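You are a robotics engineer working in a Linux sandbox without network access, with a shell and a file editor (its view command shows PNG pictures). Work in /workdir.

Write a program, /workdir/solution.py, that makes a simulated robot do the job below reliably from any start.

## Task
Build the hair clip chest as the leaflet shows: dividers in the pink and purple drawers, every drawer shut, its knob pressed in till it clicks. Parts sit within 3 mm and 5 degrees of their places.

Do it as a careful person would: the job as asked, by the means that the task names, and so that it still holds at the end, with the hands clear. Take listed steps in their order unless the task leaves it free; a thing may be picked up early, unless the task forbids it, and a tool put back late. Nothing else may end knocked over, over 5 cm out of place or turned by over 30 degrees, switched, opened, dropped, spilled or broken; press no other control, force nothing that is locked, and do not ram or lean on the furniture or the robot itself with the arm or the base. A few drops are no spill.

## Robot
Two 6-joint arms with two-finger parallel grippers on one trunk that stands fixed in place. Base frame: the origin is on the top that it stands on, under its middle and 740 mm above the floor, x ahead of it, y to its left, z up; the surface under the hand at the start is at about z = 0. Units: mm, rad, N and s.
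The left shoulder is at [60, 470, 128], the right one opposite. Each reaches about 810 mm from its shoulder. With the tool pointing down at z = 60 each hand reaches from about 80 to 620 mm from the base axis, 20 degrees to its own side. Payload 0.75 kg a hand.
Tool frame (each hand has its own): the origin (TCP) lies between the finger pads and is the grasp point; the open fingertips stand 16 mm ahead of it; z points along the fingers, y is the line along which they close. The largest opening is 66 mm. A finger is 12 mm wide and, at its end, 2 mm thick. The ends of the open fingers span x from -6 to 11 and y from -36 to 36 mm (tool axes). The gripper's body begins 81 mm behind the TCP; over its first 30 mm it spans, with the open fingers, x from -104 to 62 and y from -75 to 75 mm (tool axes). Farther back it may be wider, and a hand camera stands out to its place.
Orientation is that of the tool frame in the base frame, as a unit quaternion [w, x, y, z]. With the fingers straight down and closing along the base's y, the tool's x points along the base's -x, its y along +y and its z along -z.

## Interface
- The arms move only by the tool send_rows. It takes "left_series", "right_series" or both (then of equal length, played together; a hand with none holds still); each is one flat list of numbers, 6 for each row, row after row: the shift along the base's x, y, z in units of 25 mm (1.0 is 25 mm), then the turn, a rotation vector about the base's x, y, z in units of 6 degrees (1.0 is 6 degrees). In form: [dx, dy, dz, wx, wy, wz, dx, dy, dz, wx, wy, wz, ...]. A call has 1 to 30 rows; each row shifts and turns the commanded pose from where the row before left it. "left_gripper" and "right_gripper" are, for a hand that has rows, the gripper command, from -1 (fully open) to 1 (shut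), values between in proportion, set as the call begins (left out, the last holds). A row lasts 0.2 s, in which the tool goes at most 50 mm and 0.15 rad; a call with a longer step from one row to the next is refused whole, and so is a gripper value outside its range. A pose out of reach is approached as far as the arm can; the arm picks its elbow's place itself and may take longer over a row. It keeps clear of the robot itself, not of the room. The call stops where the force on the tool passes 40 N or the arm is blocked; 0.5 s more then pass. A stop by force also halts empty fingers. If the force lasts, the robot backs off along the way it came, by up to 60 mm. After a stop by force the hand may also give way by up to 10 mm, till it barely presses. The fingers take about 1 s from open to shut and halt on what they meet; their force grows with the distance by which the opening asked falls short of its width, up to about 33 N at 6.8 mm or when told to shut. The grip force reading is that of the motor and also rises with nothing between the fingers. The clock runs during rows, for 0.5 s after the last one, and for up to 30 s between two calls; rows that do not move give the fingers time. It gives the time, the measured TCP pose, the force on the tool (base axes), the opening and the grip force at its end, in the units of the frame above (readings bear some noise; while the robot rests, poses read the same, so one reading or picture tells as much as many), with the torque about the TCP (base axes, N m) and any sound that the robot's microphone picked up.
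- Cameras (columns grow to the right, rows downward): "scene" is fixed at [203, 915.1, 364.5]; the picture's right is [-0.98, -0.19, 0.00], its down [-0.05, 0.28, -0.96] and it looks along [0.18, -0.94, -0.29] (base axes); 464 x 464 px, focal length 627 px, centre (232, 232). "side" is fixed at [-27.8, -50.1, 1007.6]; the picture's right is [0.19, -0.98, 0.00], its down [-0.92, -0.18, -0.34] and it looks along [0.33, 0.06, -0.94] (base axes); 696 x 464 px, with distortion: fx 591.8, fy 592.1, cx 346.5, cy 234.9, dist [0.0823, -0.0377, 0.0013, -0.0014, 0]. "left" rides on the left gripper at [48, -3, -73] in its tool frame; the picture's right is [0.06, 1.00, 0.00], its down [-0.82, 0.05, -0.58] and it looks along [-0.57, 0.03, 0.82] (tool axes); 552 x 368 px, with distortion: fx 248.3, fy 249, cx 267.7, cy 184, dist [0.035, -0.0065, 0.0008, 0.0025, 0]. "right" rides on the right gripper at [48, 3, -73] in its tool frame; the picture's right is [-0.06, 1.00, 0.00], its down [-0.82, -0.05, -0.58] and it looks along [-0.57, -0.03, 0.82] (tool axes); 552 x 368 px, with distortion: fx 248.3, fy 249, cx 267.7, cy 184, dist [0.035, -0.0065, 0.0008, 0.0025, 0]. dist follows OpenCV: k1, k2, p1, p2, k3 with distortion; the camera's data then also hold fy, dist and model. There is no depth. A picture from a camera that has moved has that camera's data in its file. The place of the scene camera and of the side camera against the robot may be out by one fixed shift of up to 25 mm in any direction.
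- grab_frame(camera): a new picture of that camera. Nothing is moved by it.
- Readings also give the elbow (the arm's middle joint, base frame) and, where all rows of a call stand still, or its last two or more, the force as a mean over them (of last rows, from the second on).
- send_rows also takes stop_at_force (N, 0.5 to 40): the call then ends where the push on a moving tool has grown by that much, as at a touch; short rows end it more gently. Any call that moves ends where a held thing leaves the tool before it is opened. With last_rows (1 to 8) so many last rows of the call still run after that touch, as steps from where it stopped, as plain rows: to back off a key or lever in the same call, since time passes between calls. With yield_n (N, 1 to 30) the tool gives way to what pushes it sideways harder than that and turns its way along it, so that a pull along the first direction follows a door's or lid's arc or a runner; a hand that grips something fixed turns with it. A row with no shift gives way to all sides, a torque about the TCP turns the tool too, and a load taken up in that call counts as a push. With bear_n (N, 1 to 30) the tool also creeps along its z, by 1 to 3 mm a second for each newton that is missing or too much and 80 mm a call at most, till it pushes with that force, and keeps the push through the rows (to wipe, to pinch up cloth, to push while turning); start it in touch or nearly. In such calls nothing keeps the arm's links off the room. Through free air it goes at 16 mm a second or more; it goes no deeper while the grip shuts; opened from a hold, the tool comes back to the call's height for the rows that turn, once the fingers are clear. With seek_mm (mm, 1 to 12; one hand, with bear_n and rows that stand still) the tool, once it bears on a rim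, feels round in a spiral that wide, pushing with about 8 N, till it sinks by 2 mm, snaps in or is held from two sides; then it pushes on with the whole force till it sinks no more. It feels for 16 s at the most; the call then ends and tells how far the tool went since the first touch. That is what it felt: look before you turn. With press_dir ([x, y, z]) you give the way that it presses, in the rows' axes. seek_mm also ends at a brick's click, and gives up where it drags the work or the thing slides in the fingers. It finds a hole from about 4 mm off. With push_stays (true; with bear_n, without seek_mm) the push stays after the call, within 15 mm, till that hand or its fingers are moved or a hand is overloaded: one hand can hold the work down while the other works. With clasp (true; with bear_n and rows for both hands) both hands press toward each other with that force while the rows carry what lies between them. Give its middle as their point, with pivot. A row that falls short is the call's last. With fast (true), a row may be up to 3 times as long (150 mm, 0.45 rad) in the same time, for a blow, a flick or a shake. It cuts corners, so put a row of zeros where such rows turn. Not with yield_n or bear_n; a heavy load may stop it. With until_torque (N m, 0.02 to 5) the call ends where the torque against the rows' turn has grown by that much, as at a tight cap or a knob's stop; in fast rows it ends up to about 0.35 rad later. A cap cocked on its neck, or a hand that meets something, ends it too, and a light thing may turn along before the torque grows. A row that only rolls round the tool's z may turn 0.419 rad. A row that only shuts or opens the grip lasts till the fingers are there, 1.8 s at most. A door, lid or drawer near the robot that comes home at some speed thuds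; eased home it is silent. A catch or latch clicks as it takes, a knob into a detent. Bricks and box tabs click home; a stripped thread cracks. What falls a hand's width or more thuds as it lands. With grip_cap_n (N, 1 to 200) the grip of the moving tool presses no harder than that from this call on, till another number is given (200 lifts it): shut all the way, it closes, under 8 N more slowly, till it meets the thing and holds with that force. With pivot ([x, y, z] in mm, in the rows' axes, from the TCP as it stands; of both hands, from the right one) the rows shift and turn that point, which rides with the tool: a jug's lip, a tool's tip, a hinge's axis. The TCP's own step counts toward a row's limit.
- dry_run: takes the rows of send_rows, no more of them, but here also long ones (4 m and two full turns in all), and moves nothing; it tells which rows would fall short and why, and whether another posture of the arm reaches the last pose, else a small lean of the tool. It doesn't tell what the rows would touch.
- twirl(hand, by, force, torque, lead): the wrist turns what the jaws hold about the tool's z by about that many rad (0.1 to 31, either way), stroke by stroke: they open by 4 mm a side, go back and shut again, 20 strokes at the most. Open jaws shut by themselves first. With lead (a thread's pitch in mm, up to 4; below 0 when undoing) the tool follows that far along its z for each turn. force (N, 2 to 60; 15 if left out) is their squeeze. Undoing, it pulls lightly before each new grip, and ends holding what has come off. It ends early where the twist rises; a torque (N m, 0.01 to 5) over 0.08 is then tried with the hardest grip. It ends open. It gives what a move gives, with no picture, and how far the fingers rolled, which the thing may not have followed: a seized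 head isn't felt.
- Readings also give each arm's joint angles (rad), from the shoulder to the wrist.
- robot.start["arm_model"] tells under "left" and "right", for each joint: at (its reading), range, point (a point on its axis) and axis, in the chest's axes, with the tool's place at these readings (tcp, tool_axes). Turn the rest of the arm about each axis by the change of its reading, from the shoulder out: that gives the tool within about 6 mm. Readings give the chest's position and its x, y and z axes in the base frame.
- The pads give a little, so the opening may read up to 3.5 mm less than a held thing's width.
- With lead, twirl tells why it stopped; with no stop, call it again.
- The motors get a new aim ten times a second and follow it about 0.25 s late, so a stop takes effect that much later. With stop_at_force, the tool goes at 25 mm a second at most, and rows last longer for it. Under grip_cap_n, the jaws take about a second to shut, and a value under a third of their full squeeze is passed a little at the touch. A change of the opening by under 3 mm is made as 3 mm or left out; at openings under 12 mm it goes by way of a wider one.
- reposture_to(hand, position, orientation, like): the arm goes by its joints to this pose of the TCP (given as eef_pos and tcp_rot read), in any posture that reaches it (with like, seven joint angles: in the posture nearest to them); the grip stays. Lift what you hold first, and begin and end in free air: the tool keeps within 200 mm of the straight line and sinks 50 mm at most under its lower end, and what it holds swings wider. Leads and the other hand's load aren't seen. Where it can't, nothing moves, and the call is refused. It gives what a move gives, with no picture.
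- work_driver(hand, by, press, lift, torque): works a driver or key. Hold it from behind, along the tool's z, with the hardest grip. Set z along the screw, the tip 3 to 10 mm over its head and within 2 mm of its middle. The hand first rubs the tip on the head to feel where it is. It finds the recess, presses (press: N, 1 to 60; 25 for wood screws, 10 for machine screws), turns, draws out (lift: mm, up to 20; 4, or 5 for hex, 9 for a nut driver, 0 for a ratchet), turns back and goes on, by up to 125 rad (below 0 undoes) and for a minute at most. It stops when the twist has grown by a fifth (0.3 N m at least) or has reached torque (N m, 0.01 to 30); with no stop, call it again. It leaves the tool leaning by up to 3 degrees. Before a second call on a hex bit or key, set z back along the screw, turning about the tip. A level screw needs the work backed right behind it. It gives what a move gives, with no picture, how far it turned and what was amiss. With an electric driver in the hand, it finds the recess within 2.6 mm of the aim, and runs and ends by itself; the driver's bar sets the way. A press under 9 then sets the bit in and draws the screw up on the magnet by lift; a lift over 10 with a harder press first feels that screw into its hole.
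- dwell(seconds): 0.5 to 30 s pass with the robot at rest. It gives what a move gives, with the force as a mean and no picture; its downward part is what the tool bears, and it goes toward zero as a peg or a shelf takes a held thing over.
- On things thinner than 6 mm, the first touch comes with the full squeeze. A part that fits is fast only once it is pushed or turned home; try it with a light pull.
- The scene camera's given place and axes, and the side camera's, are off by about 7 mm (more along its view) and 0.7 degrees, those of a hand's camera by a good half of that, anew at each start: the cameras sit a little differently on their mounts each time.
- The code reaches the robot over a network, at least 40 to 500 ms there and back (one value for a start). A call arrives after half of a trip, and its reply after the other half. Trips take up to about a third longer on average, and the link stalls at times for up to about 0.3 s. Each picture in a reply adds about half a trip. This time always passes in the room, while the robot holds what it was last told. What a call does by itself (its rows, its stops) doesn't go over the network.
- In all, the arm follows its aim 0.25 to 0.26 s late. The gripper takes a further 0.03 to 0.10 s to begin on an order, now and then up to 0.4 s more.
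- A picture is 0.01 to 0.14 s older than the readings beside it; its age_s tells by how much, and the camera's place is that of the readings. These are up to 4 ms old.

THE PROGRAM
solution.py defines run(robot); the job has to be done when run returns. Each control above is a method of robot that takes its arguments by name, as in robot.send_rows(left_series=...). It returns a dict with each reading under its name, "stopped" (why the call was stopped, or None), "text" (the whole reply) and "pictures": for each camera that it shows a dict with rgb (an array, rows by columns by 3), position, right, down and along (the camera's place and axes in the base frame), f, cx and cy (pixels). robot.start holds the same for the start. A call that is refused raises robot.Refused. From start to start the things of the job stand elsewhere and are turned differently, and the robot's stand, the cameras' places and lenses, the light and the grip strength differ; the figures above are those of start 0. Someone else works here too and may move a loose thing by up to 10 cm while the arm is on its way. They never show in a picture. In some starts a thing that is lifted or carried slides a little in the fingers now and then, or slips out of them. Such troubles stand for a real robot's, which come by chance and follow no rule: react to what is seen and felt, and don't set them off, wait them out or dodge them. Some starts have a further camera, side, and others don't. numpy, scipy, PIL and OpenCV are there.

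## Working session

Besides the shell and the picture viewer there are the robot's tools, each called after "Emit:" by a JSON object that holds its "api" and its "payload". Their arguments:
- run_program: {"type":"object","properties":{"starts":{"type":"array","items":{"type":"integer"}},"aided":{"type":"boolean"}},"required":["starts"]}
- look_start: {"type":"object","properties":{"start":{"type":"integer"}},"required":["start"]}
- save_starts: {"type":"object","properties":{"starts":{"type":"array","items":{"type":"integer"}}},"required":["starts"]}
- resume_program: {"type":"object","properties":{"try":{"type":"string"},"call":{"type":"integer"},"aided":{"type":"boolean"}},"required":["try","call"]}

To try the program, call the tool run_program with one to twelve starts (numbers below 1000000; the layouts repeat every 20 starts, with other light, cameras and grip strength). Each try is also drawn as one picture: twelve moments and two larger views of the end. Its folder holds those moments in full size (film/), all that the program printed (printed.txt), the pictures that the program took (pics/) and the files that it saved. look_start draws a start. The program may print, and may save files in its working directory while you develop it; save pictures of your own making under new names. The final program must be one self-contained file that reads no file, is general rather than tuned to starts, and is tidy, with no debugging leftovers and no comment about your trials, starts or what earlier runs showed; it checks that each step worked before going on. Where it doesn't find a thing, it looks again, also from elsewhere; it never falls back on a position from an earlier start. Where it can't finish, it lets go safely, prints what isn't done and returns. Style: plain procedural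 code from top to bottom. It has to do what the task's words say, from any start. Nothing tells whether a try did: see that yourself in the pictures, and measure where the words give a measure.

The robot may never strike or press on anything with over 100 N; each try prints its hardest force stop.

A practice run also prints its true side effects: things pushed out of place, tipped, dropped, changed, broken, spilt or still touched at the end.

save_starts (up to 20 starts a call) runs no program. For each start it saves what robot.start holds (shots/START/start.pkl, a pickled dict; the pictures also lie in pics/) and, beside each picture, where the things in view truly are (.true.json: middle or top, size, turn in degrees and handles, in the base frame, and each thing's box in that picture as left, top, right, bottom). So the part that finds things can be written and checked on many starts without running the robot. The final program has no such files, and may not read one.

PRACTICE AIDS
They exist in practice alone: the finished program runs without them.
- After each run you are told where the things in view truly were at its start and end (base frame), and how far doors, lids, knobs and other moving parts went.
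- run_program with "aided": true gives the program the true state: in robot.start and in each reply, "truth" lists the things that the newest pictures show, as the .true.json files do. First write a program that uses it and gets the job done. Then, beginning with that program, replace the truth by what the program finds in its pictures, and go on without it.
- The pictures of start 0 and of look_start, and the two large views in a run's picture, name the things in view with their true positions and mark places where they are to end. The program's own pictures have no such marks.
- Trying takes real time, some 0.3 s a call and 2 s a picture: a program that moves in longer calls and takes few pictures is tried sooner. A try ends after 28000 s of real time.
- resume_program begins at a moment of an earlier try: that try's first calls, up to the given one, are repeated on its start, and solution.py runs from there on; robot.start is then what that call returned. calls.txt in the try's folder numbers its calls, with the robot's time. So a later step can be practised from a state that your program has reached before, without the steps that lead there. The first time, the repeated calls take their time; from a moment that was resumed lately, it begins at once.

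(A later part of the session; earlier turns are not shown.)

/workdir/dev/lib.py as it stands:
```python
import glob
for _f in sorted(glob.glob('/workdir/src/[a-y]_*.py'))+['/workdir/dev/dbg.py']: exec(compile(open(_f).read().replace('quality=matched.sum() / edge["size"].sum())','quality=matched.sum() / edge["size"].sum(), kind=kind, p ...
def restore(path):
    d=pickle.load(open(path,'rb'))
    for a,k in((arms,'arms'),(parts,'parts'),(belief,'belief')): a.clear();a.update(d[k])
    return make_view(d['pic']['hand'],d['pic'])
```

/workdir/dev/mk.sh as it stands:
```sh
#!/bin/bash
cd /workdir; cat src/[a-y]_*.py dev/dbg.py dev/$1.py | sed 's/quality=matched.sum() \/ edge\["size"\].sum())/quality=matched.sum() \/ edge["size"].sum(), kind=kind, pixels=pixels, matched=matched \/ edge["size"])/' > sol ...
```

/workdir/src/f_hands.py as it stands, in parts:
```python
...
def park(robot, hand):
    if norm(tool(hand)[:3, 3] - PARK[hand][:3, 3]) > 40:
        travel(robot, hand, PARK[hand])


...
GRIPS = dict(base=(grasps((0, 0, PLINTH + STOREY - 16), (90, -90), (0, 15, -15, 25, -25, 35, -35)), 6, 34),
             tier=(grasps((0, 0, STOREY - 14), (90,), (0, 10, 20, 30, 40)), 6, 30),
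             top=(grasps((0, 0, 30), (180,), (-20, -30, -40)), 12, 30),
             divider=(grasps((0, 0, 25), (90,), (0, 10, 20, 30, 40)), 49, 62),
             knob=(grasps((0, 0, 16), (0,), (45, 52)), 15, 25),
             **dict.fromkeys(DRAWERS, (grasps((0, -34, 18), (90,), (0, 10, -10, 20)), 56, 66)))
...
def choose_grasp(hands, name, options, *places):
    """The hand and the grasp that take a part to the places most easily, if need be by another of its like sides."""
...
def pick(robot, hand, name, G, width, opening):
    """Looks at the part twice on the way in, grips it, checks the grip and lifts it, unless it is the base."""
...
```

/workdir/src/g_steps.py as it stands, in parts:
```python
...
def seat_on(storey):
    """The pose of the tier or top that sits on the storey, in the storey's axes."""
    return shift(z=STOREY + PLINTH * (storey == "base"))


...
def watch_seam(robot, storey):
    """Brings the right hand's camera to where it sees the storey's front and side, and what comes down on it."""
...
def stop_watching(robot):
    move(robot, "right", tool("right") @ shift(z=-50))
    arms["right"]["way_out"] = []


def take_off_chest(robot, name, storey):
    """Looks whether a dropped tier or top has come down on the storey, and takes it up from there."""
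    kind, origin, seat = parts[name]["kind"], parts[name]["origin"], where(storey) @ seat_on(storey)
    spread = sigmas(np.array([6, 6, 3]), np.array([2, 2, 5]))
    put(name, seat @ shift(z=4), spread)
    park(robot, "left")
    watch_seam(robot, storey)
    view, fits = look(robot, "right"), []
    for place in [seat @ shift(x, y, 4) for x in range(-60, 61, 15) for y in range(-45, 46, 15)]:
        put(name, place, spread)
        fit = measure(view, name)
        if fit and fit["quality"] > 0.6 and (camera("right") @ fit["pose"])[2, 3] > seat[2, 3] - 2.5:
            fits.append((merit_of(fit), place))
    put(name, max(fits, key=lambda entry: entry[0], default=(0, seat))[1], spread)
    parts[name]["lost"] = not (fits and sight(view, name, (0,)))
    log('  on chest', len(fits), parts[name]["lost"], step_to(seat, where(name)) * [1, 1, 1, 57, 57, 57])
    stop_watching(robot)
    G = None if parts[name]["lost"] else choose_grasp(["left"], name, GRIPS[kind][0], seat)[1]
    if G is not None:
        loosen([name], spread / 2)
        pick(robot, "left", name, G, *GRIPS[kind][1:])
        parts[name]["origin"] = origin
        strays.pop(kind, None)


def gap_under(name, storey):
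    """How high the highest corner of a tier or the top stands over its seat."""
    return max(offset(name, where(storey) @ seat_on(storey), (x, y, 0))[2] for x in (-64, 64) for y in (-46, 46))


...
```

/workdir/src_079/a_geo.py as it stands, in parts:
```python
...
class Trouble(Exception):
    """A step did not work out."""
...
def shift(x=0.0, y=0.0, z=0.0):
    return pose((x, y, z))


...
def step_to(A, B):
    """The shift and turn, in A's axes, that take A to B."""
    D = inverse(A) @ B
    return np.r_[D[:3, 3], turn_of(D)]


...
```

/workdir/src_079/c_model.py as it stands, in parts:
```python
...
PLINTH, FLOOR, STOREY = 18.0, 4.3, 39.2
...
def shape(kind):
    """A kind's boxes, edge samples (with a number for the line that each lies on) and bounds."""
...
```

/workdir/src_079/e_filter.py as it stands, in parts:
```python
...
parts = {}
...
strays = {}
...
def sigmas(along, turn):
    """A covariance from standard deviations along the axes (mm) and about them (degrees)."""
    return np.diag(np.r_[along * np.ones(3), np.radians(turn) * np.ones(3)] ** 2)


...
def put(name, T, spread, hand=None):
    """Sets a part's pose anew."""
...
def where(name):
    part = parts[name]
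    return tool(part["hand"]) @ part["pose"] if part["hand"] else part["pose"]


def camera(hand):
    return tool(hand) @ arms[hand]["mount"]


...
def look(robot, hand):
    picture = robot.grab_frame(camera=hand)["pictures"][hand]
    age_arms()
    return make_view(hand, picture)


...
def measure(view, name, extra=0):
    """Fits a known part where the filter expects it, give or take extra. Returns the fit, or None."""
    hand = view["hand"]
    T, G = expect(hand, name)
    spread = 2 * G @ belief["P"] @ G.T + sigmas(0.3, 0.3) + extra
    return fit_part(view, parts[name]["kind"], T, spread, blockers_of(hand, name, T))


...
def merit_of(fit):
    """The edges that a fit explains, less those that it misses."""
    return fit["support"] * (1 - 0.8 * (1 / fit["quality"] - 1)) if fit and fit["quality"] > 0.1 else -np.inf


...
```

Emit:
{"api": "run_program", "payload": {"starts": [172,173,175,178], "aided": true}}

```text
start 172: the program ran to its end; ended at 951 s after 411 calls; force stops 0; side effects: none; picture: runs/080_start172/film.png
truly, at the start (base frame, mm): clip chest base middle [410.0, 34.0, 32.0], turned -172.0 degrees; chest tier middle [307.0, 385.0, 27.0], turned -90.0 degrees; chest tier middle [439.0, 385.0, 27.0], turned -90.0 degrees; chest top middle [454.0, 228.0, 22.0], turned -90.0 degrees; purple chest drawer middle [423.0, -250.0, 21.0], turned -89.0 degrees; white drawer divider middle [366.0, 283.0, 19.0], turned 0.0 degrees; purple chest drawer middle [302.0, -166.0, 21.0], turned -89.0 degrees; white drawer divider middle [366.0, 248.0, 19.0], turned 0.0 degrees; green chest drawer middle [304.0, -338.0, 21.0], turned -89.0 degrees; green chest drawer middle [422.0, -164.0, 21.0], turned -89.0 degrees;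 pink chest drawer middle [303.0, -252.0, 21.0], turned -89.0 degrees; white drawer divider middle [366.0, 213.0, 19.0], turned 0.0 degrees; pink chest drawer middle [424.0, -336.0, 21.0], turned -89.0 degrees; white drawer divider middle [366.0, 178.0, 19.0], turned 0.0 degrees; drawer knob middle [275.0, 270.0, 16.0], turned 90.0 degrees; drawer knob middle [275.0, 230.0, 16.0], turned 90.0 degrees
truly, at the end (base frame, mm): clip chest base middle [310.0, -126.0, 32.0], turned -90.0 degrees; chest tier middle [310.0, -126.0, 80.0], turned -90.0 degrees; chest tier middle [436.0, 388.0, 27.0], turned -90.0 degrees; chest top middle [454.0, 228.0, 22.0], turned -90.0 degrees; purple chest drawer middle [308.0, -157.0, 39.0], turned -90.0 degrees; white drawer divider middle [366.0, 283.0, 19.0], turned 0.0 degrees; purple chest drawer middle [305.0, -94.0, 39.0], turned -90.0 degrees; white drawer divider middle [366.0, 248.0, 19.0], turned 0.0 degrees; green chest drawer middle [287.0, -427.0, 21.0], turned -88.0 degrees; green chest drawer middle [400.0, -251.0, 21.0], turned -88.0 degrees; pink chest drawer middle [284.0, -341.0, 21.0], turned -88.0 degrees; white drawer divider middle [311.0, -157.0, 40.0], turned 90.0 degrees; pink chest drawer middle [407.0, -423.0, 21.0], turned -88.0 degrees; white drawer divider middle [308.0, -93.0, 40.0], turned -90.0 degrees; drawer knob middle [275.0, 270.0, 16.0], turned 90.0 degrees; drawer knob middle [275.0, 230.0, 16.0], turned 90.0 degrees
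Trouble: staged drop
Trouble: base is not where it was
Trouble: base is not where it was
Trouble: base is not where it was
Trouble: base is not where it was
Trouble: tier 1 is out of reach
Trouble: tier 2 is out of reach
Not done: first tier, green drawers, second tier, pink drawers, their dividers, top, knobs

start 173: the program ran to its end; ended at 775 s after 404 calls; force stops 0; side effects: none; picture: runs/080_start173/film.png
truly, at the start (base frame, mm): clip chest base middle [372.0, 16.0, 32.0], turned 148.0 degrees; chest tier middle [307.0, 385.0, 27.0], turned -90.0 degrees; chest tier middle [439.0, 385.0, 27.0], turned -90.0 degrees; chest top middle [454.0, 228.0, 22.0], turned -90.0 degrees; purple chest drawer middle [423.0, -262.0, 21.0], turned -91.0 degrees; white drawer divider middle [366.0, 283.0, 19.0], turned 0.0 degrees; purple chest drawer middle [305.0, -173.0, 21.0], turned -91.0 degrees; white drawer divider middle [366.0, 248.0, 19.0], turned 0.0 degrees; green chest drawer middle [301.0, -345.0, 21.0], turned -91.0 degrees; green chest drawer middle [425.0, -176.0, 21.0], turned -91.0 degrees; pink chest drawer middle [303.0, -259.0, 21.0], turned -91.0 degrees; white drawer divider middle [366.0, 213.0, 19.0], turned 0.0 degrees; pink chest drawer middle [421.0, -348.0, 21.0], turned -91.0 degrees; white drawer divider middle [366.0, 178.0, 19.0], turned 0.0 degrees; drawer knob middle [275.0, 270.0, 16.0], turned 90.0 degrees; drawer knob middle [275.0, 230.0, 16.0], turned 90.0 degrees
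truly, at the end (base frame, mm): clip chest base middle [345.0, 1.0, 32.0], turned -89.0 degrees; chest tier middle [312.0, -148.0, 34.0], turned -91.0 degrees; chest tier middle [345.0, 1.0, 80.0], turned -89.0 degrees; chest top middle [454.0, 228.0, 22.0], turned -90.0 degrees; purple chest drawer middle [343.0, -30.0, 39.0], turned -89.0 degrees; white drawer divider middle [366.0, 283.0, 19.0], turned 0.0 degrees; purple chest drawer middle [342.0, 33.0, 39.0], turned -89.0 degrees; white drawer divider middle [366.0, 248.0, 19.0], turned 0.0 degrees; green chest drawer middle [344.0, -30.0, 78.0], turned -89.0 degrees; green chest drawer middle [342.0, 33.0, 78.0], turned -89.0 degrees; pink chest drawer middle [303.0, -259.0, 21.0], turned -91.0 degrees; white drawer divider middle [346.0, -30.0, 40.0], turned -89.0 degrees; pink chest drawer middle [421.0, -348.0, 21.0], turned -91.0 degrees; white drawer divider middle [345.0, 34.0, 40.0], turned 91.0 degrees; drawer knob middle [275.0, 270.0, 16.0], turned 90.0 degrees; drawer knob middle [275.0, 230.0, 16.0], turned 90.0 degrees
Trouble: staged drop
Trouble: staged drop
Trouble: tier 2 is out of reach
Trouble: tier 2 is out of reach
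Trouble: tier 2 is out of reach
Trouble: tier 2 is out of reach
Trouble: tier 2 is out of reach
Trouble: tier 2 is out of reach
Trouble: tier 2 is out of reach
Not done: second tier, pink drawers, their dividers, top, knobs

start 175: the program ran to its end; ended at 694 s after 326 calls; force stops 0; side effects: none; picture: runs/080_start175/film.png
truly, at the start (base frame, mm): clip chest base middle [375.0, 14.0, 32.0], turned -23.0 degrees; chest tier middle [307.0, 385.0, 27.0], turned -90.0 degrees; chest tier middle [439.0, 385.0, 27.0], turned -90.0 degrees; chest top middle [454.0, 228.0, 22.0], turned -90.0 degrees; purple chest drawer middle [425.0, -235.0, 21.0], turned -91.0 degrees; white drawer divider middle [366.0, 283.0, 19.0], turned 0.0 degrees; purple chest drawer middle [307.0, -147.0, 21.0], turned -91.0 degrees; white drawer divider middle [366.0, 248.0, 19.0], turned 0.0 degrees; green chest drawer middle [304.0, -319.0, 21.0], turned -91.0 degrees; green chest drawer middle [427.0, -149.0, 21.0], turned -91.0 degrees; pink chest drawer middle [305.0, -233.0, 21.0], turned -91.0 degrees; white drawer divider middle [366.0, 213.0, 19.0], turned 0.0 degrees; pink chest drawer middle [424.0, -321.0, 21.0], turned -91.0 degrees; white drawer divider middle [366.0, 178.0, 19.0], turned 0.0 degrees; drawer knob middle [275.0, 270.0, 16.0], turned 90.0 degrees; drawer knob middle [275.0, 230.0, 16.0], turned 90.0 degrees
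truly, at the end (base frame, mm): clip chest base middle [296.0, -125.0, 32.0], turned -89.0 degrees; chest tier middle [296.0, -125.0, 80.0], turned -89.0 degrees; chest tier middle [440.0, 385.0, 27.0], turned -90.0 degrees; chest top middle [454.0, 228.0, 22.0], turned -90.0 degrees; purple chest drawer middle [294.0, -156.0, 39.0], turned -90.0 degrees; white drawer divider middle [366.0, 283.0, 19.0], turned 0.0 degrees; purple chest drawer middle [294.0, -92.0, 39.0], turned -90.0 degrees; white drawer divider middle [366.0, 248.0, 19.0], turned 0.0 degrees; green chest drawer middle [287.0, -426.0, 21.0], turned -87.0 degrees; green chest drawer middle [398.0, -249.0, 21.0], turned -87.0 degrees; pink chest drawer middle [283.0, -340.0, 21.0], turned -87.0 degrees; white drawer divider middle [296.0, -156.0, 40.0], turned 91.0 degrees; pink chest drawer middle [407.0, -420.0, 21.0], turned -87.0 degrees; white drawer divider middle [297.0, -92.0, 40.0], turned 90.0 degrees; drawer knob middle [275.0, 270.0, 16.0], turned 90.0 degrees; drawer knob middle [275.0, 230.0, 16.0], turned 90.0 degrees
Trouble: staged drop
Trouble: base is not where it was
Trouble: base is not where it was
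Trouble: base is not where it was
Trouble: base is not where it was
Trouble: base is not where it was
Trouble: base is not where it was
Not done: first tier, green drawers, second tier, pink drawers, their dividers, top, knobs

start 178: the program ran to its end; ended at 720 s after 348 calls; force stops 0; side effects: none; picture: runs/080_start178/film.png
truly, at the start (base frame, mm): clip chest base middle [360.0, 8.0, 32.0], turned -154.0 degrees; chest tier middle [307.0, 385.0, 27.0], turned -90.0 degrees; chest tier middle [439.0, 385.0, 27.0], turned -90.0 degrees; chest top middle [454.0, 228.0, 22.0], turned -90.0 degrees; purple chest drawer middle [431.0, -245.0, 21.0], turned -86.0 degrees; white drawer divider middle [366.0, 283.0, 19.0], turned 0.0 degrees; purple chest drawer middle [304.0, -169.0, 21.0], turned -86.0 degrees; white drawer divider middle [366.0, 248.0, 19.0], turned 0.0 degrees; green chest drawer middle [318.0, -340.0, 21.0], turned -86.0 degrees; green chest drawer middle [424.0, -159.0, 21.0], turned -86.0 degrees; pink chest drawer middle [311.0, -254.0, 21.0], turned -86.0 degrees; white drawer divider middle [366.0, 213.0, 19.0], turned 0.0 degrees; pink chest drawer middle [438.0, -331.0, 21.0], turned -86.0 degrees; white drawer divider middle [366.0, 178.0, 19.0], turned 0.0 degrees; drawer knob middle [275.0, 270.0, 16.0], turned 90.0 degrees; drawer knob middle [275.0, 230.0, 16.0], turned 90.0 degrees
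truly, at the end (base frame, mm): clip chest base middle [294.0, -130.0, 32.0], turned -90.0 degrees; chest tier middle [294.0, -131.0, 80.0], turned -90.0 degrees; chest tier middle [439.0, 383.0, 27.0], turned -90.0 degrees; chest top middle [454.0, 228.0, 22.0], turned -90.0 degrees; purple chest drawer middle [292.0, -162.0, 39.0], turned -90.0 degrees; purple chest drawer middle [290.0, -98.0, 39.0], turned -90.0 degrees; white drawer divider middle [366.0, 248.0, 19.0], turned 0.0 degrees; green chest drawer middle [312.0, -437.0, 21.0], turned -82.0 degrees; green chest drawer middle [406.0, -249.0, 21.0], turned -82.0 degrees; pink chest drawer middle [299.0, -352.0, 21.0], turned -82.0 degrees; white drawer divider middle [366.0, 213.0, 19.0], turned 0.0 degrees; pink chest drawer middle [431.0, -419.0, 21.0], turned -82.0 degrees; drawer knob middle [275.0, 270.0, 16.0], turned 90.0 degrees; drawer knob middle [275.0, 230.0, 16.0], turned 90.0 degrees; drawer knob middle [275.0, 190.0, 16.0], turned 90.0 degrees; drawer knob middle [313.0, 270.0, 16.0], turned 90.0 degrees
Trouble: staged drop
Trouble: base is not where it was
Trouble: base is not where it was
Trouble: base is not where it was
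Trouble: base is not where it was
Trouble: tier 1 is out of reach
Trouble: base is not where it was
Not done: first tier, green drawers, second tier, pink drawers, their dividers, top, knobs
```

```bash
cd /workdir; for s in 172 175 178; do echo "#### $s"; grep -v "fr \|settle" runs/080_start$s/out.txt | grep -A32 "== staged" | head -34 | cut -c1-230; done; echo "#### 173";  grep -v "fr \|settle" runs/080_start173/out.txt | grep -A14 "== staged" | cut -c1-250 | head -70
```

```text
#### 172
== staged tier 1 (0, 0, 14, 0) call 211 [('clip chest base', [354.0, 0.0, 32.0], [0.0, 63.0], -90.0), ('chest tier', [354.0, 1.0, 80.0], [57.0, 102.0], -90.0)]
TROUBLE staged drop
    [220 r] base s0 q0.82 n55 chi1 [-0.28  0.05  1.27  0.15 -0.1   0.03]
    [221 r] tier 1 s0 q0.75 n118 chi52 [-30.21  30.16  -4.84  -0.61  -0.11  -0.15]
  on chest 40 True [ 30. -30.   4.   0.   0.   0.]
    [232 l] tier 1 s-1 q0.91 n161 chi0 [ 0.15 -0.89  1.01 -0.26  0.27  0.06]
    [234 l] tier 1 s0 q0.92 n167 chi2 [ 1.05 -0.36 -0.3  -0.05 -0.36 -0.15]
    [237 l] tier 1 s0 q0.81 n132 chi1 [-0.22  0.12 -0.31 -0.1   0.03  0.12]
  pick miss tier 1 [-0.01  0.28  0.53  0.17 -0.2   0.13]
    [244 r] base s0 q0.68 n64 chi5 [-0.04 -0.08  0.29  0.32  0.23 -0.01]
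    [246 l] tier 1 s0 q0.74 n77 chi1 [-0.32 -0.3   0.06  0.49  1.15 -0.07]
    [247 r] base s0 q0.29 n32 chi34 [-1.44 -0.55  1.41 -0.3   0.84 -0.23]
    [247 r] base s3 q0.34 n31 chi328 [-8.93  0.24  0.34  0.06  0.09 -0.67]
    [247 r] base s9 q0.29 n34 chi9807 [  2.33  -8.01   0.33   0.37  -0.08 -17.57]
    [247 r] tier 1 s0 q0.73 n98 chi14 [ 0.59  0.16 -0.8  -0.68 -0.63 -0.39]
    [249 r] base s0 q0.30 n32 chi10 [ 0.21  0.98  1.12 -0.3   0.08 -0.31]
    [249 r] base s3 q0.39 n28 chi255 [ 1.63 12.12  1.75  0.06 -0.15 -1.18]
    [249 r] base s9 q0.47 n19 chi7017 [-58.17  52.14   1.87  -0.    -0.22  -3.65]
TROUBLE base is not where it was
    [263 r] base s0 q0.26 n12 chi4 [-3.24 -0.02  4.33  0.06  0.52  0.13]
    [263 r] base s3 q0.41 n14 chi347 [-0.95  5.92  2.97  0.19  0.15 -4.97]
    [263 r] base s9 none 
    [265 r] base s0 q0.34 n16 chi67 [ 11.02  -2.83 -18.    -0.72  -1.6   -0.22]
    [265 r] base s3 q0.53 n27 chi1694 [55.96 30.21 10.68  1.64  0.   -2.15]
    [265 r] base s9 none 
TROUBLE base is not where it was
    [273 l] tier 2 s-1 q0.91 n135 chi0 [ 0.08 -1.26  0.67 -0.05  0.16  0.05]
    [275 l] tier 2 s-1 q0.91 n158 chi0 [ 0.08 -0.88  0.23 -0.22  0.13  0.03]
    [277 l] tier 2 s0 q0.90 n167 chi2 [ 0.17 -0.44  0.09 -0.2  -0.33 -0.08]
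    [280 l] tier 2 s0 q0.85 n148 chi1 [-0.09 -0.09 -0.06 -0.06 -0.09 -0.07]
  pick miss tier 2 [ 0.18 -0.31  0.55 -0.18 -0.04  0.4 ]
    [286 r] base s0 q0.28 n21 chi35 [  8.02  -3.13 -16.81  -1.28  -1.33  -0.19]
    [286 r] base s3 q0.32 n20 chi313 [ 12.87   0.85 -17.44  -0.85  -1.71   4.3 ]
#### 175
== staged tier 1 (0, 0, 25, 0) call 185 [('clip chest base', [343.0, 2.0, 32.0], [0.0, 63.0], -89.0), ('chest tier', [344.0, 2.0, 80.0], [57.0, 102.0], -90.0)]
TROUBLE staged drop
    [194 r] base s0 q0.79 n57 chi1 [-0.31 -0.01  0.98 -0.07  0.24 -0.05]
    [195 r] tier 1 s0 q0.80 n115 chi57 [ -0.13 -44.54  -4.68   0.08  -0.02  -0.27]
  on chest 36 True [ 0. 45.  4.  0.  0.  0.]
    [206 l] tier 1 s-1 q0.91 n161 chi0 [ 0.02 -0.69  2.23 -0.01  0.13 -0.  ]
    [208 l] tier 1 s0 q0.92 n183 chi1 [-0.25  0.01  0.19 -0.17 -0.12 -0.07]
    [211 l] tier 1 s0 q0.86 n164 chi0 [-0.01 -0.01  0.07 -0.02  0.09 -0.03]
  pick miss tier 1 [0.6  0.68 0.16 0.13 0.25 0.01]
    [218 r] base s0 q0.54 n63 chi49 [-0.42 -0.29  1.59  0.29  1.22 -0.05]
    [218 r] base s3 q0.54 n60 chi7 [ 0.21 -0.34  0.33  0.32  0.28  0.01]
    [218 r] base s9 q0.53 n62 chi33 [-0.19 -0.56  1.82  0.06  1.04 -0.06]
    [220 l] tier 1 s0 q0.83 n102 chi1 [-0.8   0.45  0.34  0.29  1.22 -0.58]
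    [221 r] base s0 q0.16 n18 chi72 [-2.52  0.01  3.98 -0.17  0.28 -0.16]
    [221 r] base s3 q0.19 n22 chi136 [-5.57 -0.92  1.28  0.34  0.31 -0.63]
    [221 r] base s9 q0.21 n30 chi5224 [ -7.84 -33.71   0.6    0.01   0.62  -3.41]
    [221 r] tier 1 s0 q0.66 n90 chi3 [ 0.18 -0.19 -1.24 -0.19 -0.24  0.  ]
    [223 r] base s0 q0.16 n14 chi5 [ 0.97  0.01 -1.37  0.03 -0.22 -0.14]
    [223 r] base s3 q0.30 n24 chi46 [ 2.63  4.56  1.56 -0.09  0.32 -0.3 ]
    [223 r] base s9 q0.28 n17 chi973 [ 0.72 25.63  1.39 -0.21  0.29  2.54]
TROUBLE base is not where it was
    [237 r] base s0 q0.12 n7 chi4 [-3.51 -1.62  2.1   0.02  0.28  0.36]
    [237 r] base s3 q0.22 n21 chi2639 [ -6.67 -16.9   -4.49  -0.55  -0.03 -11.65]
    [237 r] base s9 q0.19 n21 chi4438 [  4.75 -29.2    2.89  -1.     1.29 -13.48]
    [239 r] base s0 q0.29 n14 chi61 [ 10.65  -2.48 -17.08  -0.76  -1.55  -0.36]
    [239 r] base s3 q0.24 n11 chi113 [  9.42 -14.06 -18.41  -1.01  -1.44  -0.85]
    [239 r] base s9 q0.23 n14 chi623 [  9.86 -32.51  -9.38  -0.48  -0.82   7.25]
TROUBLE base is not where it was
    [247 l] tier 2 s-1 q0.90 n133 chi0 [ 7.29 -8.06  1.66 -0.06  0.29  0.71]
    [249 l] tier 2 s-1 q0.90 n157 chi0 [ 0.01 -0.53  1.7  -0.1   0.13  0.  ]
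    [251 l] tier 2 s0 q0.94 n182 chi1 [-0.26  0.34 -0.1  -0.12 -0.16 -0.02]
    [254 l] tier 2 s0 q0.86 n163 chi0 [ 0.01  0.09  0.01  0.02  0.04 -0.04]
  pick miss tier 2 [ 0.13 -0.21  0.18  0.2   0.03  0.06]
#### 178
== staged tier 1 (0, 0, 25, 0) call 207 [('clip chest base', [346.0, -3.0, 32.0], [0.0, 63.0], -90.0), ('chest tier', [346.0, -3.0, 80.0], [57.0, 102.0], -90.0)]
TROUBLE staged drop
    [216 r] base s0 q0.88 n49 chi2 [ 0.56 -0.07  0.21  0.14 -0.12  0.08]
    [217 r] tier 1 s0 q0.78 n109 chi51 [-29.85 -29.95  -4.54   0.06  -0.     0.11]
  on chest 40 True [30. 30.  4.  0.  0.  0.]
    [228 l] tier 1 s-1 q0.91 n161 chi0 [ 9.    2.59  0.38 -0.07  0.2   0.28]
    [230 l] tier 1 s0 q0.95 n186 chi1 [ 0.17 -0.38 -0.03 -0.14 -0.31 -0.04]
    [233 l] tier 1 s0 q0.86 n169 chi1 [-0.09  0.23  0.03  0.08 -0.06  0.06]
  pick miss tier 1 [-1.05 -0.17 -0.5  -0.01  0.29  0.07]
    [242 r] base s0 q0.68 n80 chi9 [-0.38  0.26  4.07  0.03  0.14  0.02]
    [244 l] tier 1 s0 q0.78 n101 chi0 [-0.21  0.26  0.31  0.12  0.84 -0.31]
    [245 r] base s0 q0.28 n32 chi12 [-0.97  0.11  1.48  0.13  0.1  -0.24]
    [245 r] base s3 q0.27 n27 chi55 [-3.13 -0.28  0.38  0.06  0.56 -0.64]
    [245 r] base s9 q0.36 n37 chi5490 [ 26.3    4.27   0.2    0.12   0.1  -12.47]
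    [245 r] tier 1 s0 q0.68 n85 chi8 [-0.02 -0.27 -3.06 -0.48 -0.15 -0.2 ]
    [247 r] base s0 q0.36 n26 chi74 [ 3.22  2.33 -0.43 -0.05  0.68 -0.03]
    [247 r] base s3 q0.43 n33 chi274 [ 5.91  8.38  1.01 -0.38  0.13  0.45]
    [247 r] base s9 q0.41 n29 chi576 [ 4.86 16.99  0.58 -0.27  0.19  1.06]
TROUBLE base is not where it was
    [261 r] base s0 q0.31 n22 chi100 [ 18.79  10.92 -10.7    0.62  -1.84  -1.03]
    [261 r] base s3 q0.33 n22 chi572 [17.8   1.89 -4.87 -0.14 -0.76 -6.08]
    [261 r] base s9 q0.38 n39 chi1761 [31.69 -8.12  4.31  0.51  0.32 -6.55]
    [263 r] base s0 q0.28 n15 chi63 [ 12.93   0.48 -16.47  -0.46  -1.49  -0.42]
    [263 r] base s3 q0.34 n20 chi399 [ 17.59   0.87 -11.84  -0.47  -1.16  -6.27]
    [263 r] base s9 q0.18 n12 chi1471 [  5.94 -14.26  -0.59   0.03  -0.25  17.42]
TROUBLE base is not where it was
    [271 l] tier 2 s-1 q0.88 n128 chi0 [-0.08  3.63 -1.28 -0.51  0.14  0.07]
    [273 l] tier 2 s-1 q0.90 n155 chi0 [ 0.01  0.33 -1.03 -0.42  0.07 -0.  ]
    [275 l] tier 2 s0 q0.96 n184 chi0 [-0.26 -0.16  0.01 -0.04 -0.08  0.05]
    [278 l] tier 2 s0 q0.87 n162 chi1 [ 0.24  0.03  0.07  0.11 -0.1   0.01]
  pick miss tier 2 [ 0.76 -0.34  0.29 -0.22  0.44  0.24]
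    [287 r] base s0 q0.39 n27 chi43 [17.14  9.65 -9.81  0.21 -1.51 -1.04]
    [287 r] base s3 q0.38 n23 chi581 [ 12.15  11.94 -15.37  -2.16  -0.23  -8.54]
#### 173
== staged tier 1 (0, 0, 14, 0) call 199 [('clip chest base', [345.0, 1.0, 32.0], [0.0, 63.0], -89.0), ('chest tier', [345.0, 1.0, 80.0], [57.0, 102.0], -89.0)]
TROUBLE staged drop
    [208 r] base s0 q0.75 n54 chi1 [-0.24 -0.29  1.11  0.06  0.19 -0.08]
    [209 r] tier 1 s0 q0.75 n113 chi27 [  0.23 -29.88  -4.95   0.22  -0.22  -0.19]
    moved tier 1 8
  on chest 34 False [ 0.22  0.17 -0.81  0.2  -0.22 -0.2 ]
    [214 l] tier 1 s0 q0.92 n166 chi0 [ 0.24 -0.3   1.11 -0.28  0.08  0.08]
    [217 l] tier 1 s0 q0.82 n125 chi1 [-0.04  0.1   0.05 -0.06  0.06 -0.13]
  pick miss tier 1 [-0.04 -0.05  0.66 -0.23  0.01 -0.04]
    [224 r] base s0 q0.71 n68 chi3 [-0.84 -0.98 -0.05 -0.05  0.28  0.07]
    [226 l] tier 1 s0 q0.81 n68 chi0 [-0.05  0.39 -0.12  0.15  0.05  0.01]
    [227 r] base s0 q0.71 n70 chi1 [-0.16 -0.06 -0.06  0.01  0.14 -0.  ]
    [227 r] tier 1 s0 q0.73 n101 chi2 [-0.27  0.3   0.71 -0.23 -0.28  0.08]
== staged tier 1 (-4, 2, 30, 0) call 236 [('clip chest base', [345.0, 1.0, 32.0], [0.0, 63.0], -89.0), ('chest tier', [346.0, 6.0, 86.0], [63.0, 108.0], -89.0)]
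TROUBLE staged drop
    [245 r] base s0 q0.78 n57 chi1 [ 0.34 -0.16  0.32 -0.01 -0.11  0.12]
    [246 r] tier 1 s0 q0.77 n122 chi53 [ 10.24 -42.84   1.16  -0.04  -0.26  -0.17]
  on chest 39 True [-15.  45.   4.   0.   0.   0.]
    [257 l] tier 1 s-1 q0.91 n168 chi0 [-0.09  4.2   1.3  -0.18  0.26 -0.02]
    [259 l] tier 1 s0 q0.94 n167 chi1 [ 0.18 -0.41  0.09 -0.21 -0.24 -0.01]
    [262 l] tier 1 s0 q0.82 n127 chi0 [ 0.16 -0.02 -0.08 -0.08 -0.07  0.02]
  pick miss tier 1 [ 0.03  0.68 -0.07 -0.12  0.14  0.04]
    [273 r] base s0 q0.56 n64 chi9 [-0.62 -0.06  1.48  0.1   0.59 -0.05]
    [273 r] base s3 q0.55 n64 chi10 [-0.64 -0.05  1.49  0.13  0.63 -0.08]
    [273 r] base s9 q0.55 n65 chi11 [-0.69 -0.02  1.51  0.11  0.66 -0.11]
    [275 l] tier 1 s0 q0.78 n64 chi0 [ 0.03  0.25 -0.06 -0.18  0.15 -0.06]
    [276 r] base s0 q0.54 n52 chi10 [ 0.39 -0.11 -1.01  0.22 -0.4   0.09]
    [276 r] base s3 q0.51 n58 chi22 [ 1.94 -1.97 -0.7   0.13 -0.29 -0.72]
```

```bash
cd /workdir && python3 - <<'EOF'
g='src/g_steps.py';s=open(g).read()
a=s.index('def take_off_chest');b=s.index('def gap_under')
s=s[:a]+'''def shows_on(view, name, seat, spread):
    """Whether the picture has a tier or the top lying on or over its seat. If so, it is entered there."""
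    best, merit = None, 0
    for x in range(-60, 61, 20):
        for y in range(-40, 41, 20):
            put(name, seat @ shift(x, y, 4), spread)
            fit = measure(view, name)
            if merit_of(fit) > merit and fit["quality"] > 0.58:
                place = camera(view["hand"]) @ fit["pose"]
                if place[2, 3] > seat[2, 3] - 3:
                    best, merit = place, merit_of(fit)
    if best is not None:
        put(name, best, spread)
    return best is not None


def take_off_chest(robot, name, storey):
    """Looks whether a dropped tier or top has come down on the storey, and if so takes it up from there."""
    part, spread = parts[name], sigmas(np.array([6, 6, 3]), np.array([2, 2, 5]))
    origin, (options, width, opening) = part["origin"], GRIPS[part["kind"]]
    put(name, where(storey) @ seat_on(storey) @ shift(z=4), spread)
    try:
        park(robot, "left")
        watch_seam(robot, storey)
        seat = where(storey) @ seat_on(storey)
        there = shows_on(look(robot, "right"), name, seat, spread)
        log('  on chest', there, step_to(seat, where(name)) * [1, 1, 1, 57, 57, 57])
        stop_watching(robot)
        if there:
            G = choose_grasp(["left"], name, options, seat)[1]
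            if G is None:
                raise Trouble(name + " is out of reach")
            pick(robot, "left", name, G, width, opening)
            strays.pop(part["kind"], None)
    finally:
        part.update(origin=origin, lost=not part["hand"])


'''+s[b:]
open(g,'w').write(s)
EOF
cat > dev/k36.py <<'EOF'
import os,sys,re
exec(open('/workdir/dev/lib.py').read())
log=note=lambda *a:None
shape('base')['edges']=shape('base')['edges'][shape('base')['edges'][:,2]>PLINTH+.1]
SP=sigmas(np.array([6,6,3]),np.array([2,2,5]))
for run,n in (('172',221),('175',195),('178',217),('173',209),('173',246)):
    v=restore('runs/080_start%s/%04d.pkl'%(run,n));seat=where('base')@seat_on('base')
    print(run,n,shows_on(v,'tier 1',seat,SP),step_to(seat,where('tier 1'))*[1,1,1,57,57,57])
EOF
python3 dev/k36.py; bash dev/mk.sh x14
```

```text
172 221 True [-0.16  0.1  -1.   -0.23 -0.08 -0.16]
175 195 True [-0.09  0.4  -0.68  0.08 -0.02 -0.27]
178 217 True [ 0.2  -0.01 -0.53  0.06 -0.01  0.1 ]
173 209 True [ 0.27  0.07 -0.94  0.21 -0.23 -0.19]
173 246 True [-4.72  2.11  5.17 -0.05 -0.26 -0.18]
```

Emit:
{"api": "run_program", "payload": {"starts": [172,173,175,178], "aided": true}}

```text
start 172: the program ran to its end; ended at 2147 s after 1097 calls; force stops 0; side effects: none; picture: runs/081_start172/film.png
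truly, at the start (base frame, mm): clip chest base middle [410.0, 34.0, 32.0], turned -172.0 degrees; chest tier middle [307.0, 385.0, 27.0], turned -90.0 degrees; chest tier middle [439.0, 385.0, 27.0], turned -90.0 degrees; chest top middle [454.0, 228.0, 22.0], turned -90.0 degrees; purple chest drawer middle [423.0, -250.0, 21.0], turned -89.0 degrees; white drawer divider middle [366.0, 283.0, 19.0], turned 0.0 degrees; purple chest drawer middle [302.0, -166.0, 21.0], turned -89.0 degrees; white drawer divider middle [366.0, 248.0, 19.0], turned 0.0 degrees; green chest drawer middle [304.0, -338.0, 21.0], turned -89.0 degrees; green chest drawer middle [422.0, -164.0, 21.0], turned -89.0 degrees; pink chest drawer middle [303.0, -252.0, 21.0], turned -89.0 degrees; white drawer divider middle [366.0, 213.0, 19.0], turned 0.0 degrees; pink chest drawer middle [424.0, -336.0, 21.0], turned -89.0 degrees; white drawer divider middle [366.0, 178.0, 19.0], turned 0.0 degrees; drawer knob middle [275.0, 270.0, 16.0], turned 90.0 degrees; drawer knob middle [275.0, 230.0, 16.0], turned 90.0 degrees
truly, at the end (base frame, mm): clip chest base middle [355.0, -1.0, 32.0], turned -90.0 degrees; chest tier middle [355.0, 0.0, 80.0], turned -90.0 degrees; chest tier middle [354.0, 0.0, 119.0], turned -90.0 degrees; chest top middle [448.0, 221.0, 22.0], turned -89.0 degrees; purple chest drawer middle [351.0, -32.0, 39.0], turned -90.0 degrees; white drawer divider middle [355.0, -32.0, 118.0], turned 90.0 degrees; purple chest drawer middle [353.0, 31.0, 39.0], turned -90.0 degrees; white drawer divider middle [354.0, 32.0, 118.0], turned 90.0 degrees; green chest drawer middle [352.0, -32.0, 78.0], turned -90.0 degrees; green chest drawer middle [353.0, 31.0, 78.0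], turned -90.0 degrees; pink chest drawer middle [351.0, 32.0, 117.0], turned -90.0 degrees; white drawer divider middle [355.0, -32.0, 40.0], turned -90.0 degrees; pink chest drawer middle [352.0, -32.0, 117.0], turned -90.0 degrees; white drawer divider middle [356.0, 30.0, 40.0], turned 90.0 degrees; drawer knob middle [275.0, 270.0, 16.0], turned 90.0 degrees; drawer knob middle [275.0, 230.0, 16.0], turned 90.0 degrees
Trouble: staged drop
Trouble: staged drop
Trouble: stopped in row 7 (left hand): the held thing left the tool; the commanded pose is now the measured one
Trouble: staged drop
Trouble: staged drop
Trouble: stopped in row 15 (right hand): the held thing left the tool; the commanded pose is now the measured one
Trouble: stopped in row 5 (right hand): the held thing left the tool; the commanded pose is now the measured one
Trouble: stopped in row 8 (right hand): the held thing left the tool; the commanded pose is now the measured one
Trouble: staged drop
Trouble: staged drop
Trouble: top does not go down
Trouble: top does not go down
Trouble: top does not go down
Trouble: top does not go down
Trouble: top does not go down
Not done: top, knobs

start 173: the program ran to its end; ended at 1303 s after 713 calls; force stops 0; side effects: none; picture: runs/081_start173/film.png
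truly, at the start (base frame, mm): clip chest base middle [372.0, 16.0, 32.0], turned 148.0 degrees; chest tier middle [307.0, 385.0, 27.0], turned -90.0 degrees; chest tier middle [439.0, 385.0, 27.0], turned -90.0 degrees; chest top middle [454.0, 228.0, 22.0], turned -90.0 degrees; purple chest drawer middle [423.0, -262.0, 21.0], turned -91.0 degrees; white drawer divider middle [366.0, 283.0, 19.0], turned 0.0 degrees; purple chest drawer middle [305.0, -173.0, 21.0], turned -91.0 degrees; white drawer divider middle [366.0, 248.0, 19.0], turned 0.0 degrees; green chest drawer middle [301.0, -345.0, 21.0], turned -91.0 degrees; green chest drawer middle [425.0, -176.0, 21.0], turned -91.0 degrees; pink chest drawer middle [303.0, -259.0, 21.0], turned -91.0 degrees; white drawer divider middle [366.0, 213.0, 19.0], turned 0.0 degrees; pink chest drawer middle [421.0, -348.0, 21.0], turned -91.0 degrees; white drawer divider middle [366.0, 178.0, 19.0], turned 0.0 degrees; drawer knob middle [275.0, 270.0, 16.0], turned 90.0 degrees; drawer knob middle [275.0, 230.0, 16.0], turned 90.0 degrees
truly, at the end (base frame, mm): clip chest base middle [345.0, 0.0, 32.0], turned -89.0 degrees; chest tier middle [345.0, 0.0, 80.0], turned -89.0 degrees; chest tier middle [345.0, 1.0, 119.0], turned -89.0 degrees; chest top middle [344.0, 1.0, 153.0], turned -89.0 degrees; purple chest drawer middle [343.0, -31.0, 39.0], turned -89.0 degrees; white drawer divider middle [346.0, -31.0, 118.0], turned 91.0 degrees; purple chest drawer middle [342.0, 32.0, 39.0], turned -89.0 degrees; white drawer divider middle [345.0, 32.0, 118.0], turned -89.0 degrees; green chest drawer middle [343.0, -32.0, 78.0], turned -89.0 degrees; green chest drawer middle [342.0, 31.0, 78.0],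 turned -89.0 degrees; pink chest drawer middle [342.0, 32.0, 117.0], turned -89.0 degrees; white drawer divider middle [346.0, -31.0, 40.0], turned 91.0 degrees; pink chest drawer middle [343.0, -31.0, 117.0], turned -89.0 degrees; white drawer divider middle [345.0, 32.0, 40.0], turned 91.0 degrees; drawer knob middle [275.0, 270.0, 16.0], turned 90.0 degrees; drawer knob middle [275.0, 230.0, 16.0], turned 90.0 degrees
Trouble: staged drop
Trouble: staged drop
Trouble: staged drop
Trouble: staged drop
Trouble: staged drop
Trouble: staged drop

start 175: the program ran to its end; ended at 1366 s after 697 calls; force stops 0; side effects: none; picture: runs/081_start175/film.png
truly, at the start (base frame, mm): clip chest base middle [375.0, 14.0, 32.0], turned -23.0 degrees; chest tier middle [307.0, 385.0, 27.0], turned -90.0 degrees; chest tier middle [439.0, 385.0, 27.0], turned -90.0 degrees; chest top middle [454.0, 228.0, 22.0], turned -90.0 degrees; purple chest drawer middle [425.0, -235.0, 21.0], turned -91.0 degrees; white drawer divider middle [366.0, 283.0, 19.0], turned 0.0 degrees; purple chest drawer middle [307.0, -147.0, 21.0], turned -91.0 degrees; white drawer divider middle [366.0, 248.0, 19.0], turned 0.0 degrees; green chest drawer middle [304.0, -319.0, 21.0], turned -91.0 degrees; green chest drawer middle [427.0, -149.0, 21.0], turned -91.0 degrees; pink chest drawer middle [305.0, -233.0, 21.0], turned -91.0 degrees; white drawer divider middle [366.0, 213.0, 19.0], turned 0.0 degrees; pink chest drawer middle [424.0, -321.0, 21.0], turned -91.0 degrees; white drawer divider middle [366.0, 178.0, 19.0], turned 0.0 degrees; drawer knob middle [275.0, 270.0, 16.0], turned 90.0 degrees; drawer knob middle [275.0, 230.0, 16.0], turned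 90.0 degrees
truly, at the end (base frame, mm): clip chest base middle [347.0, -1.0, 32.0], turned -90.0 degrees; chest tier middle [346.0, -1.0, 80.0], turned -90.0 degrees; chest tier middle [346.0, 0.0, 119.0], turned -90.0 degrees; chest top middle [345.0, 0.0, 153.0], turned -90.0 degrees; purple chest drawer middle [344.0, -32.0, 39.0], turned -90.0 degrees; purple chest drawer middle [344.0, 31.0, 39.0], turned -90.0 degrees; green chest drawer middle [344.0, -32.0, 78.0], turned -90.0 degrees; green chest drawer middle [344.0, 31.0, 78.0], turned -90.0 degrees; pink chest drawer middle [343.0, 31.0, 117.0], turned -90.0 degrees; white drawer divider middle [347.0, -33.0, 40.0], turned -89.0 degrees; pink chest drawer middle [344.0, -31.0, 117.0], turned -90.0 degrees; white drawer divider middle [347.0, 31.0, 40.0], turned 90.0 degrees; drawer knob middle [274.0, 270.0, 16.0], turned 90.0 degrees; drawer knob middle [274.0, 230.0, 16.0], turned 90.0 degrees; drawer knob middle [274.0, 190.0, 16.0], turned 90.0 degrees; drawer knob middle [311.0, 296.0, 12.0], turned 57.0 degrees
Trouble: staged drop
Trouble: staged drop
Trouble: staged drop
Trouble: staged drop
Trouble: staged drop
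Trouble: staged drop
Trouble: top does not go down

start 178: the program ran to its end; ended at 1374 s after 719 calls; force stops 0; side effects: none; picture: runs/081_start178/film.png
truly, at the start (base frame, mm): clip chest base middle [360.0, 8.0, 32.0], turned -154.0 degrees; chest tier middle [307.0, 385.0, 27.0], turned -90.0 degrees; chest tier middle [439.0, 385.0, 27.0], turned -90.0 degrees; chest top middle [454.0, 228.0, 22.0], turned -90.0 degrees; purple chest drawer middle [431.0, -245.0, 21.0], turned -86.0 degrees; white drawer divider middle [366.0, 283.0, 19.0], turned 0.0 degrees; purple chest drawer middle [304.0, -169.0, 21.0], turned -86.0 degrees; white drawer divider middle [366.0, 248.0, 19.0], turned 0.0 degrees; green chest drawer middle [318.0, -340.0, 21.0], turned -86.0 degrees; green chest drawer middle [424.0, -159.0, 21.0], turned -86.0 degrees; pink chest drawer middle [311.0, -254.0, 21.0], turned -86.0 degrees; white drawer divider middle [366.0, 213.0, 19.0], turned 0.0 degrees; pink chest drawer middle [438.0, -331.0, 21.0], turned -86.0 degrees; white drawer divider middle [366.0, 178.0, 19.0], turned 0.0 degrees; drawer knob middle [275.0, 270.0, 16.0], turned 90.0 degrees; drawer knob middle [275.0, 230.0, 16.0], turned 90.0 degrees
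truly, at the end (base frame, mm): clip chest base middle [347.0, -1.0, 32.0], turned -90.0 degrees; chest tier middle [347.0, -1.0, 80.0], turned -90.0 degrees; chest tier middle [347.0, -1.0, 119.0], turned -90.0 degrees; chest top middle [347.0, 0.0, 153.0], turned -90.0 degrees; purple chest drawer middle [345.0, -32.0, 39.0], turned -90.0 degrees; purple chest drawer middle [345.0, 31.0, 39.0], turned -90.0 degrees; green chest drawer middle [345.0, -32.0, 78.0], turned -90.0 degrees; green chest drawer middle [345.0, 31.0, 78.0], turned -90.0 degrees; pink chest drawer middle [345.0, 31.0, 117.0], turned -90.0 degrees; white drawer divider middle [347.0, -32.0, 40.0], turned -90.0 degrees; pink chest drawer middle [345.0, -32.0, 117.0], turned -90.0 degrees; drawer knob middle [275.0, 270.0, 16.0], turned 90.0 degrees; drawer knob middle [275.0, 230.0, 16.0], turned 90.0 degrees; drawer knob middle [275.0, 190.0, 16.0], turned 90.0 degrees; drawer knob middle [313.0, 270.0, 16.0], turned 90.0 degrees; drawer knob middle [313.0, 230.0, 16.0], turned 90.0 degrees
Trouble: staged drop
Trouble: staged drop
Trouble: staged drop
Trouble: staged drop
Trouble: staged drop
Trouble: staged drop
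```

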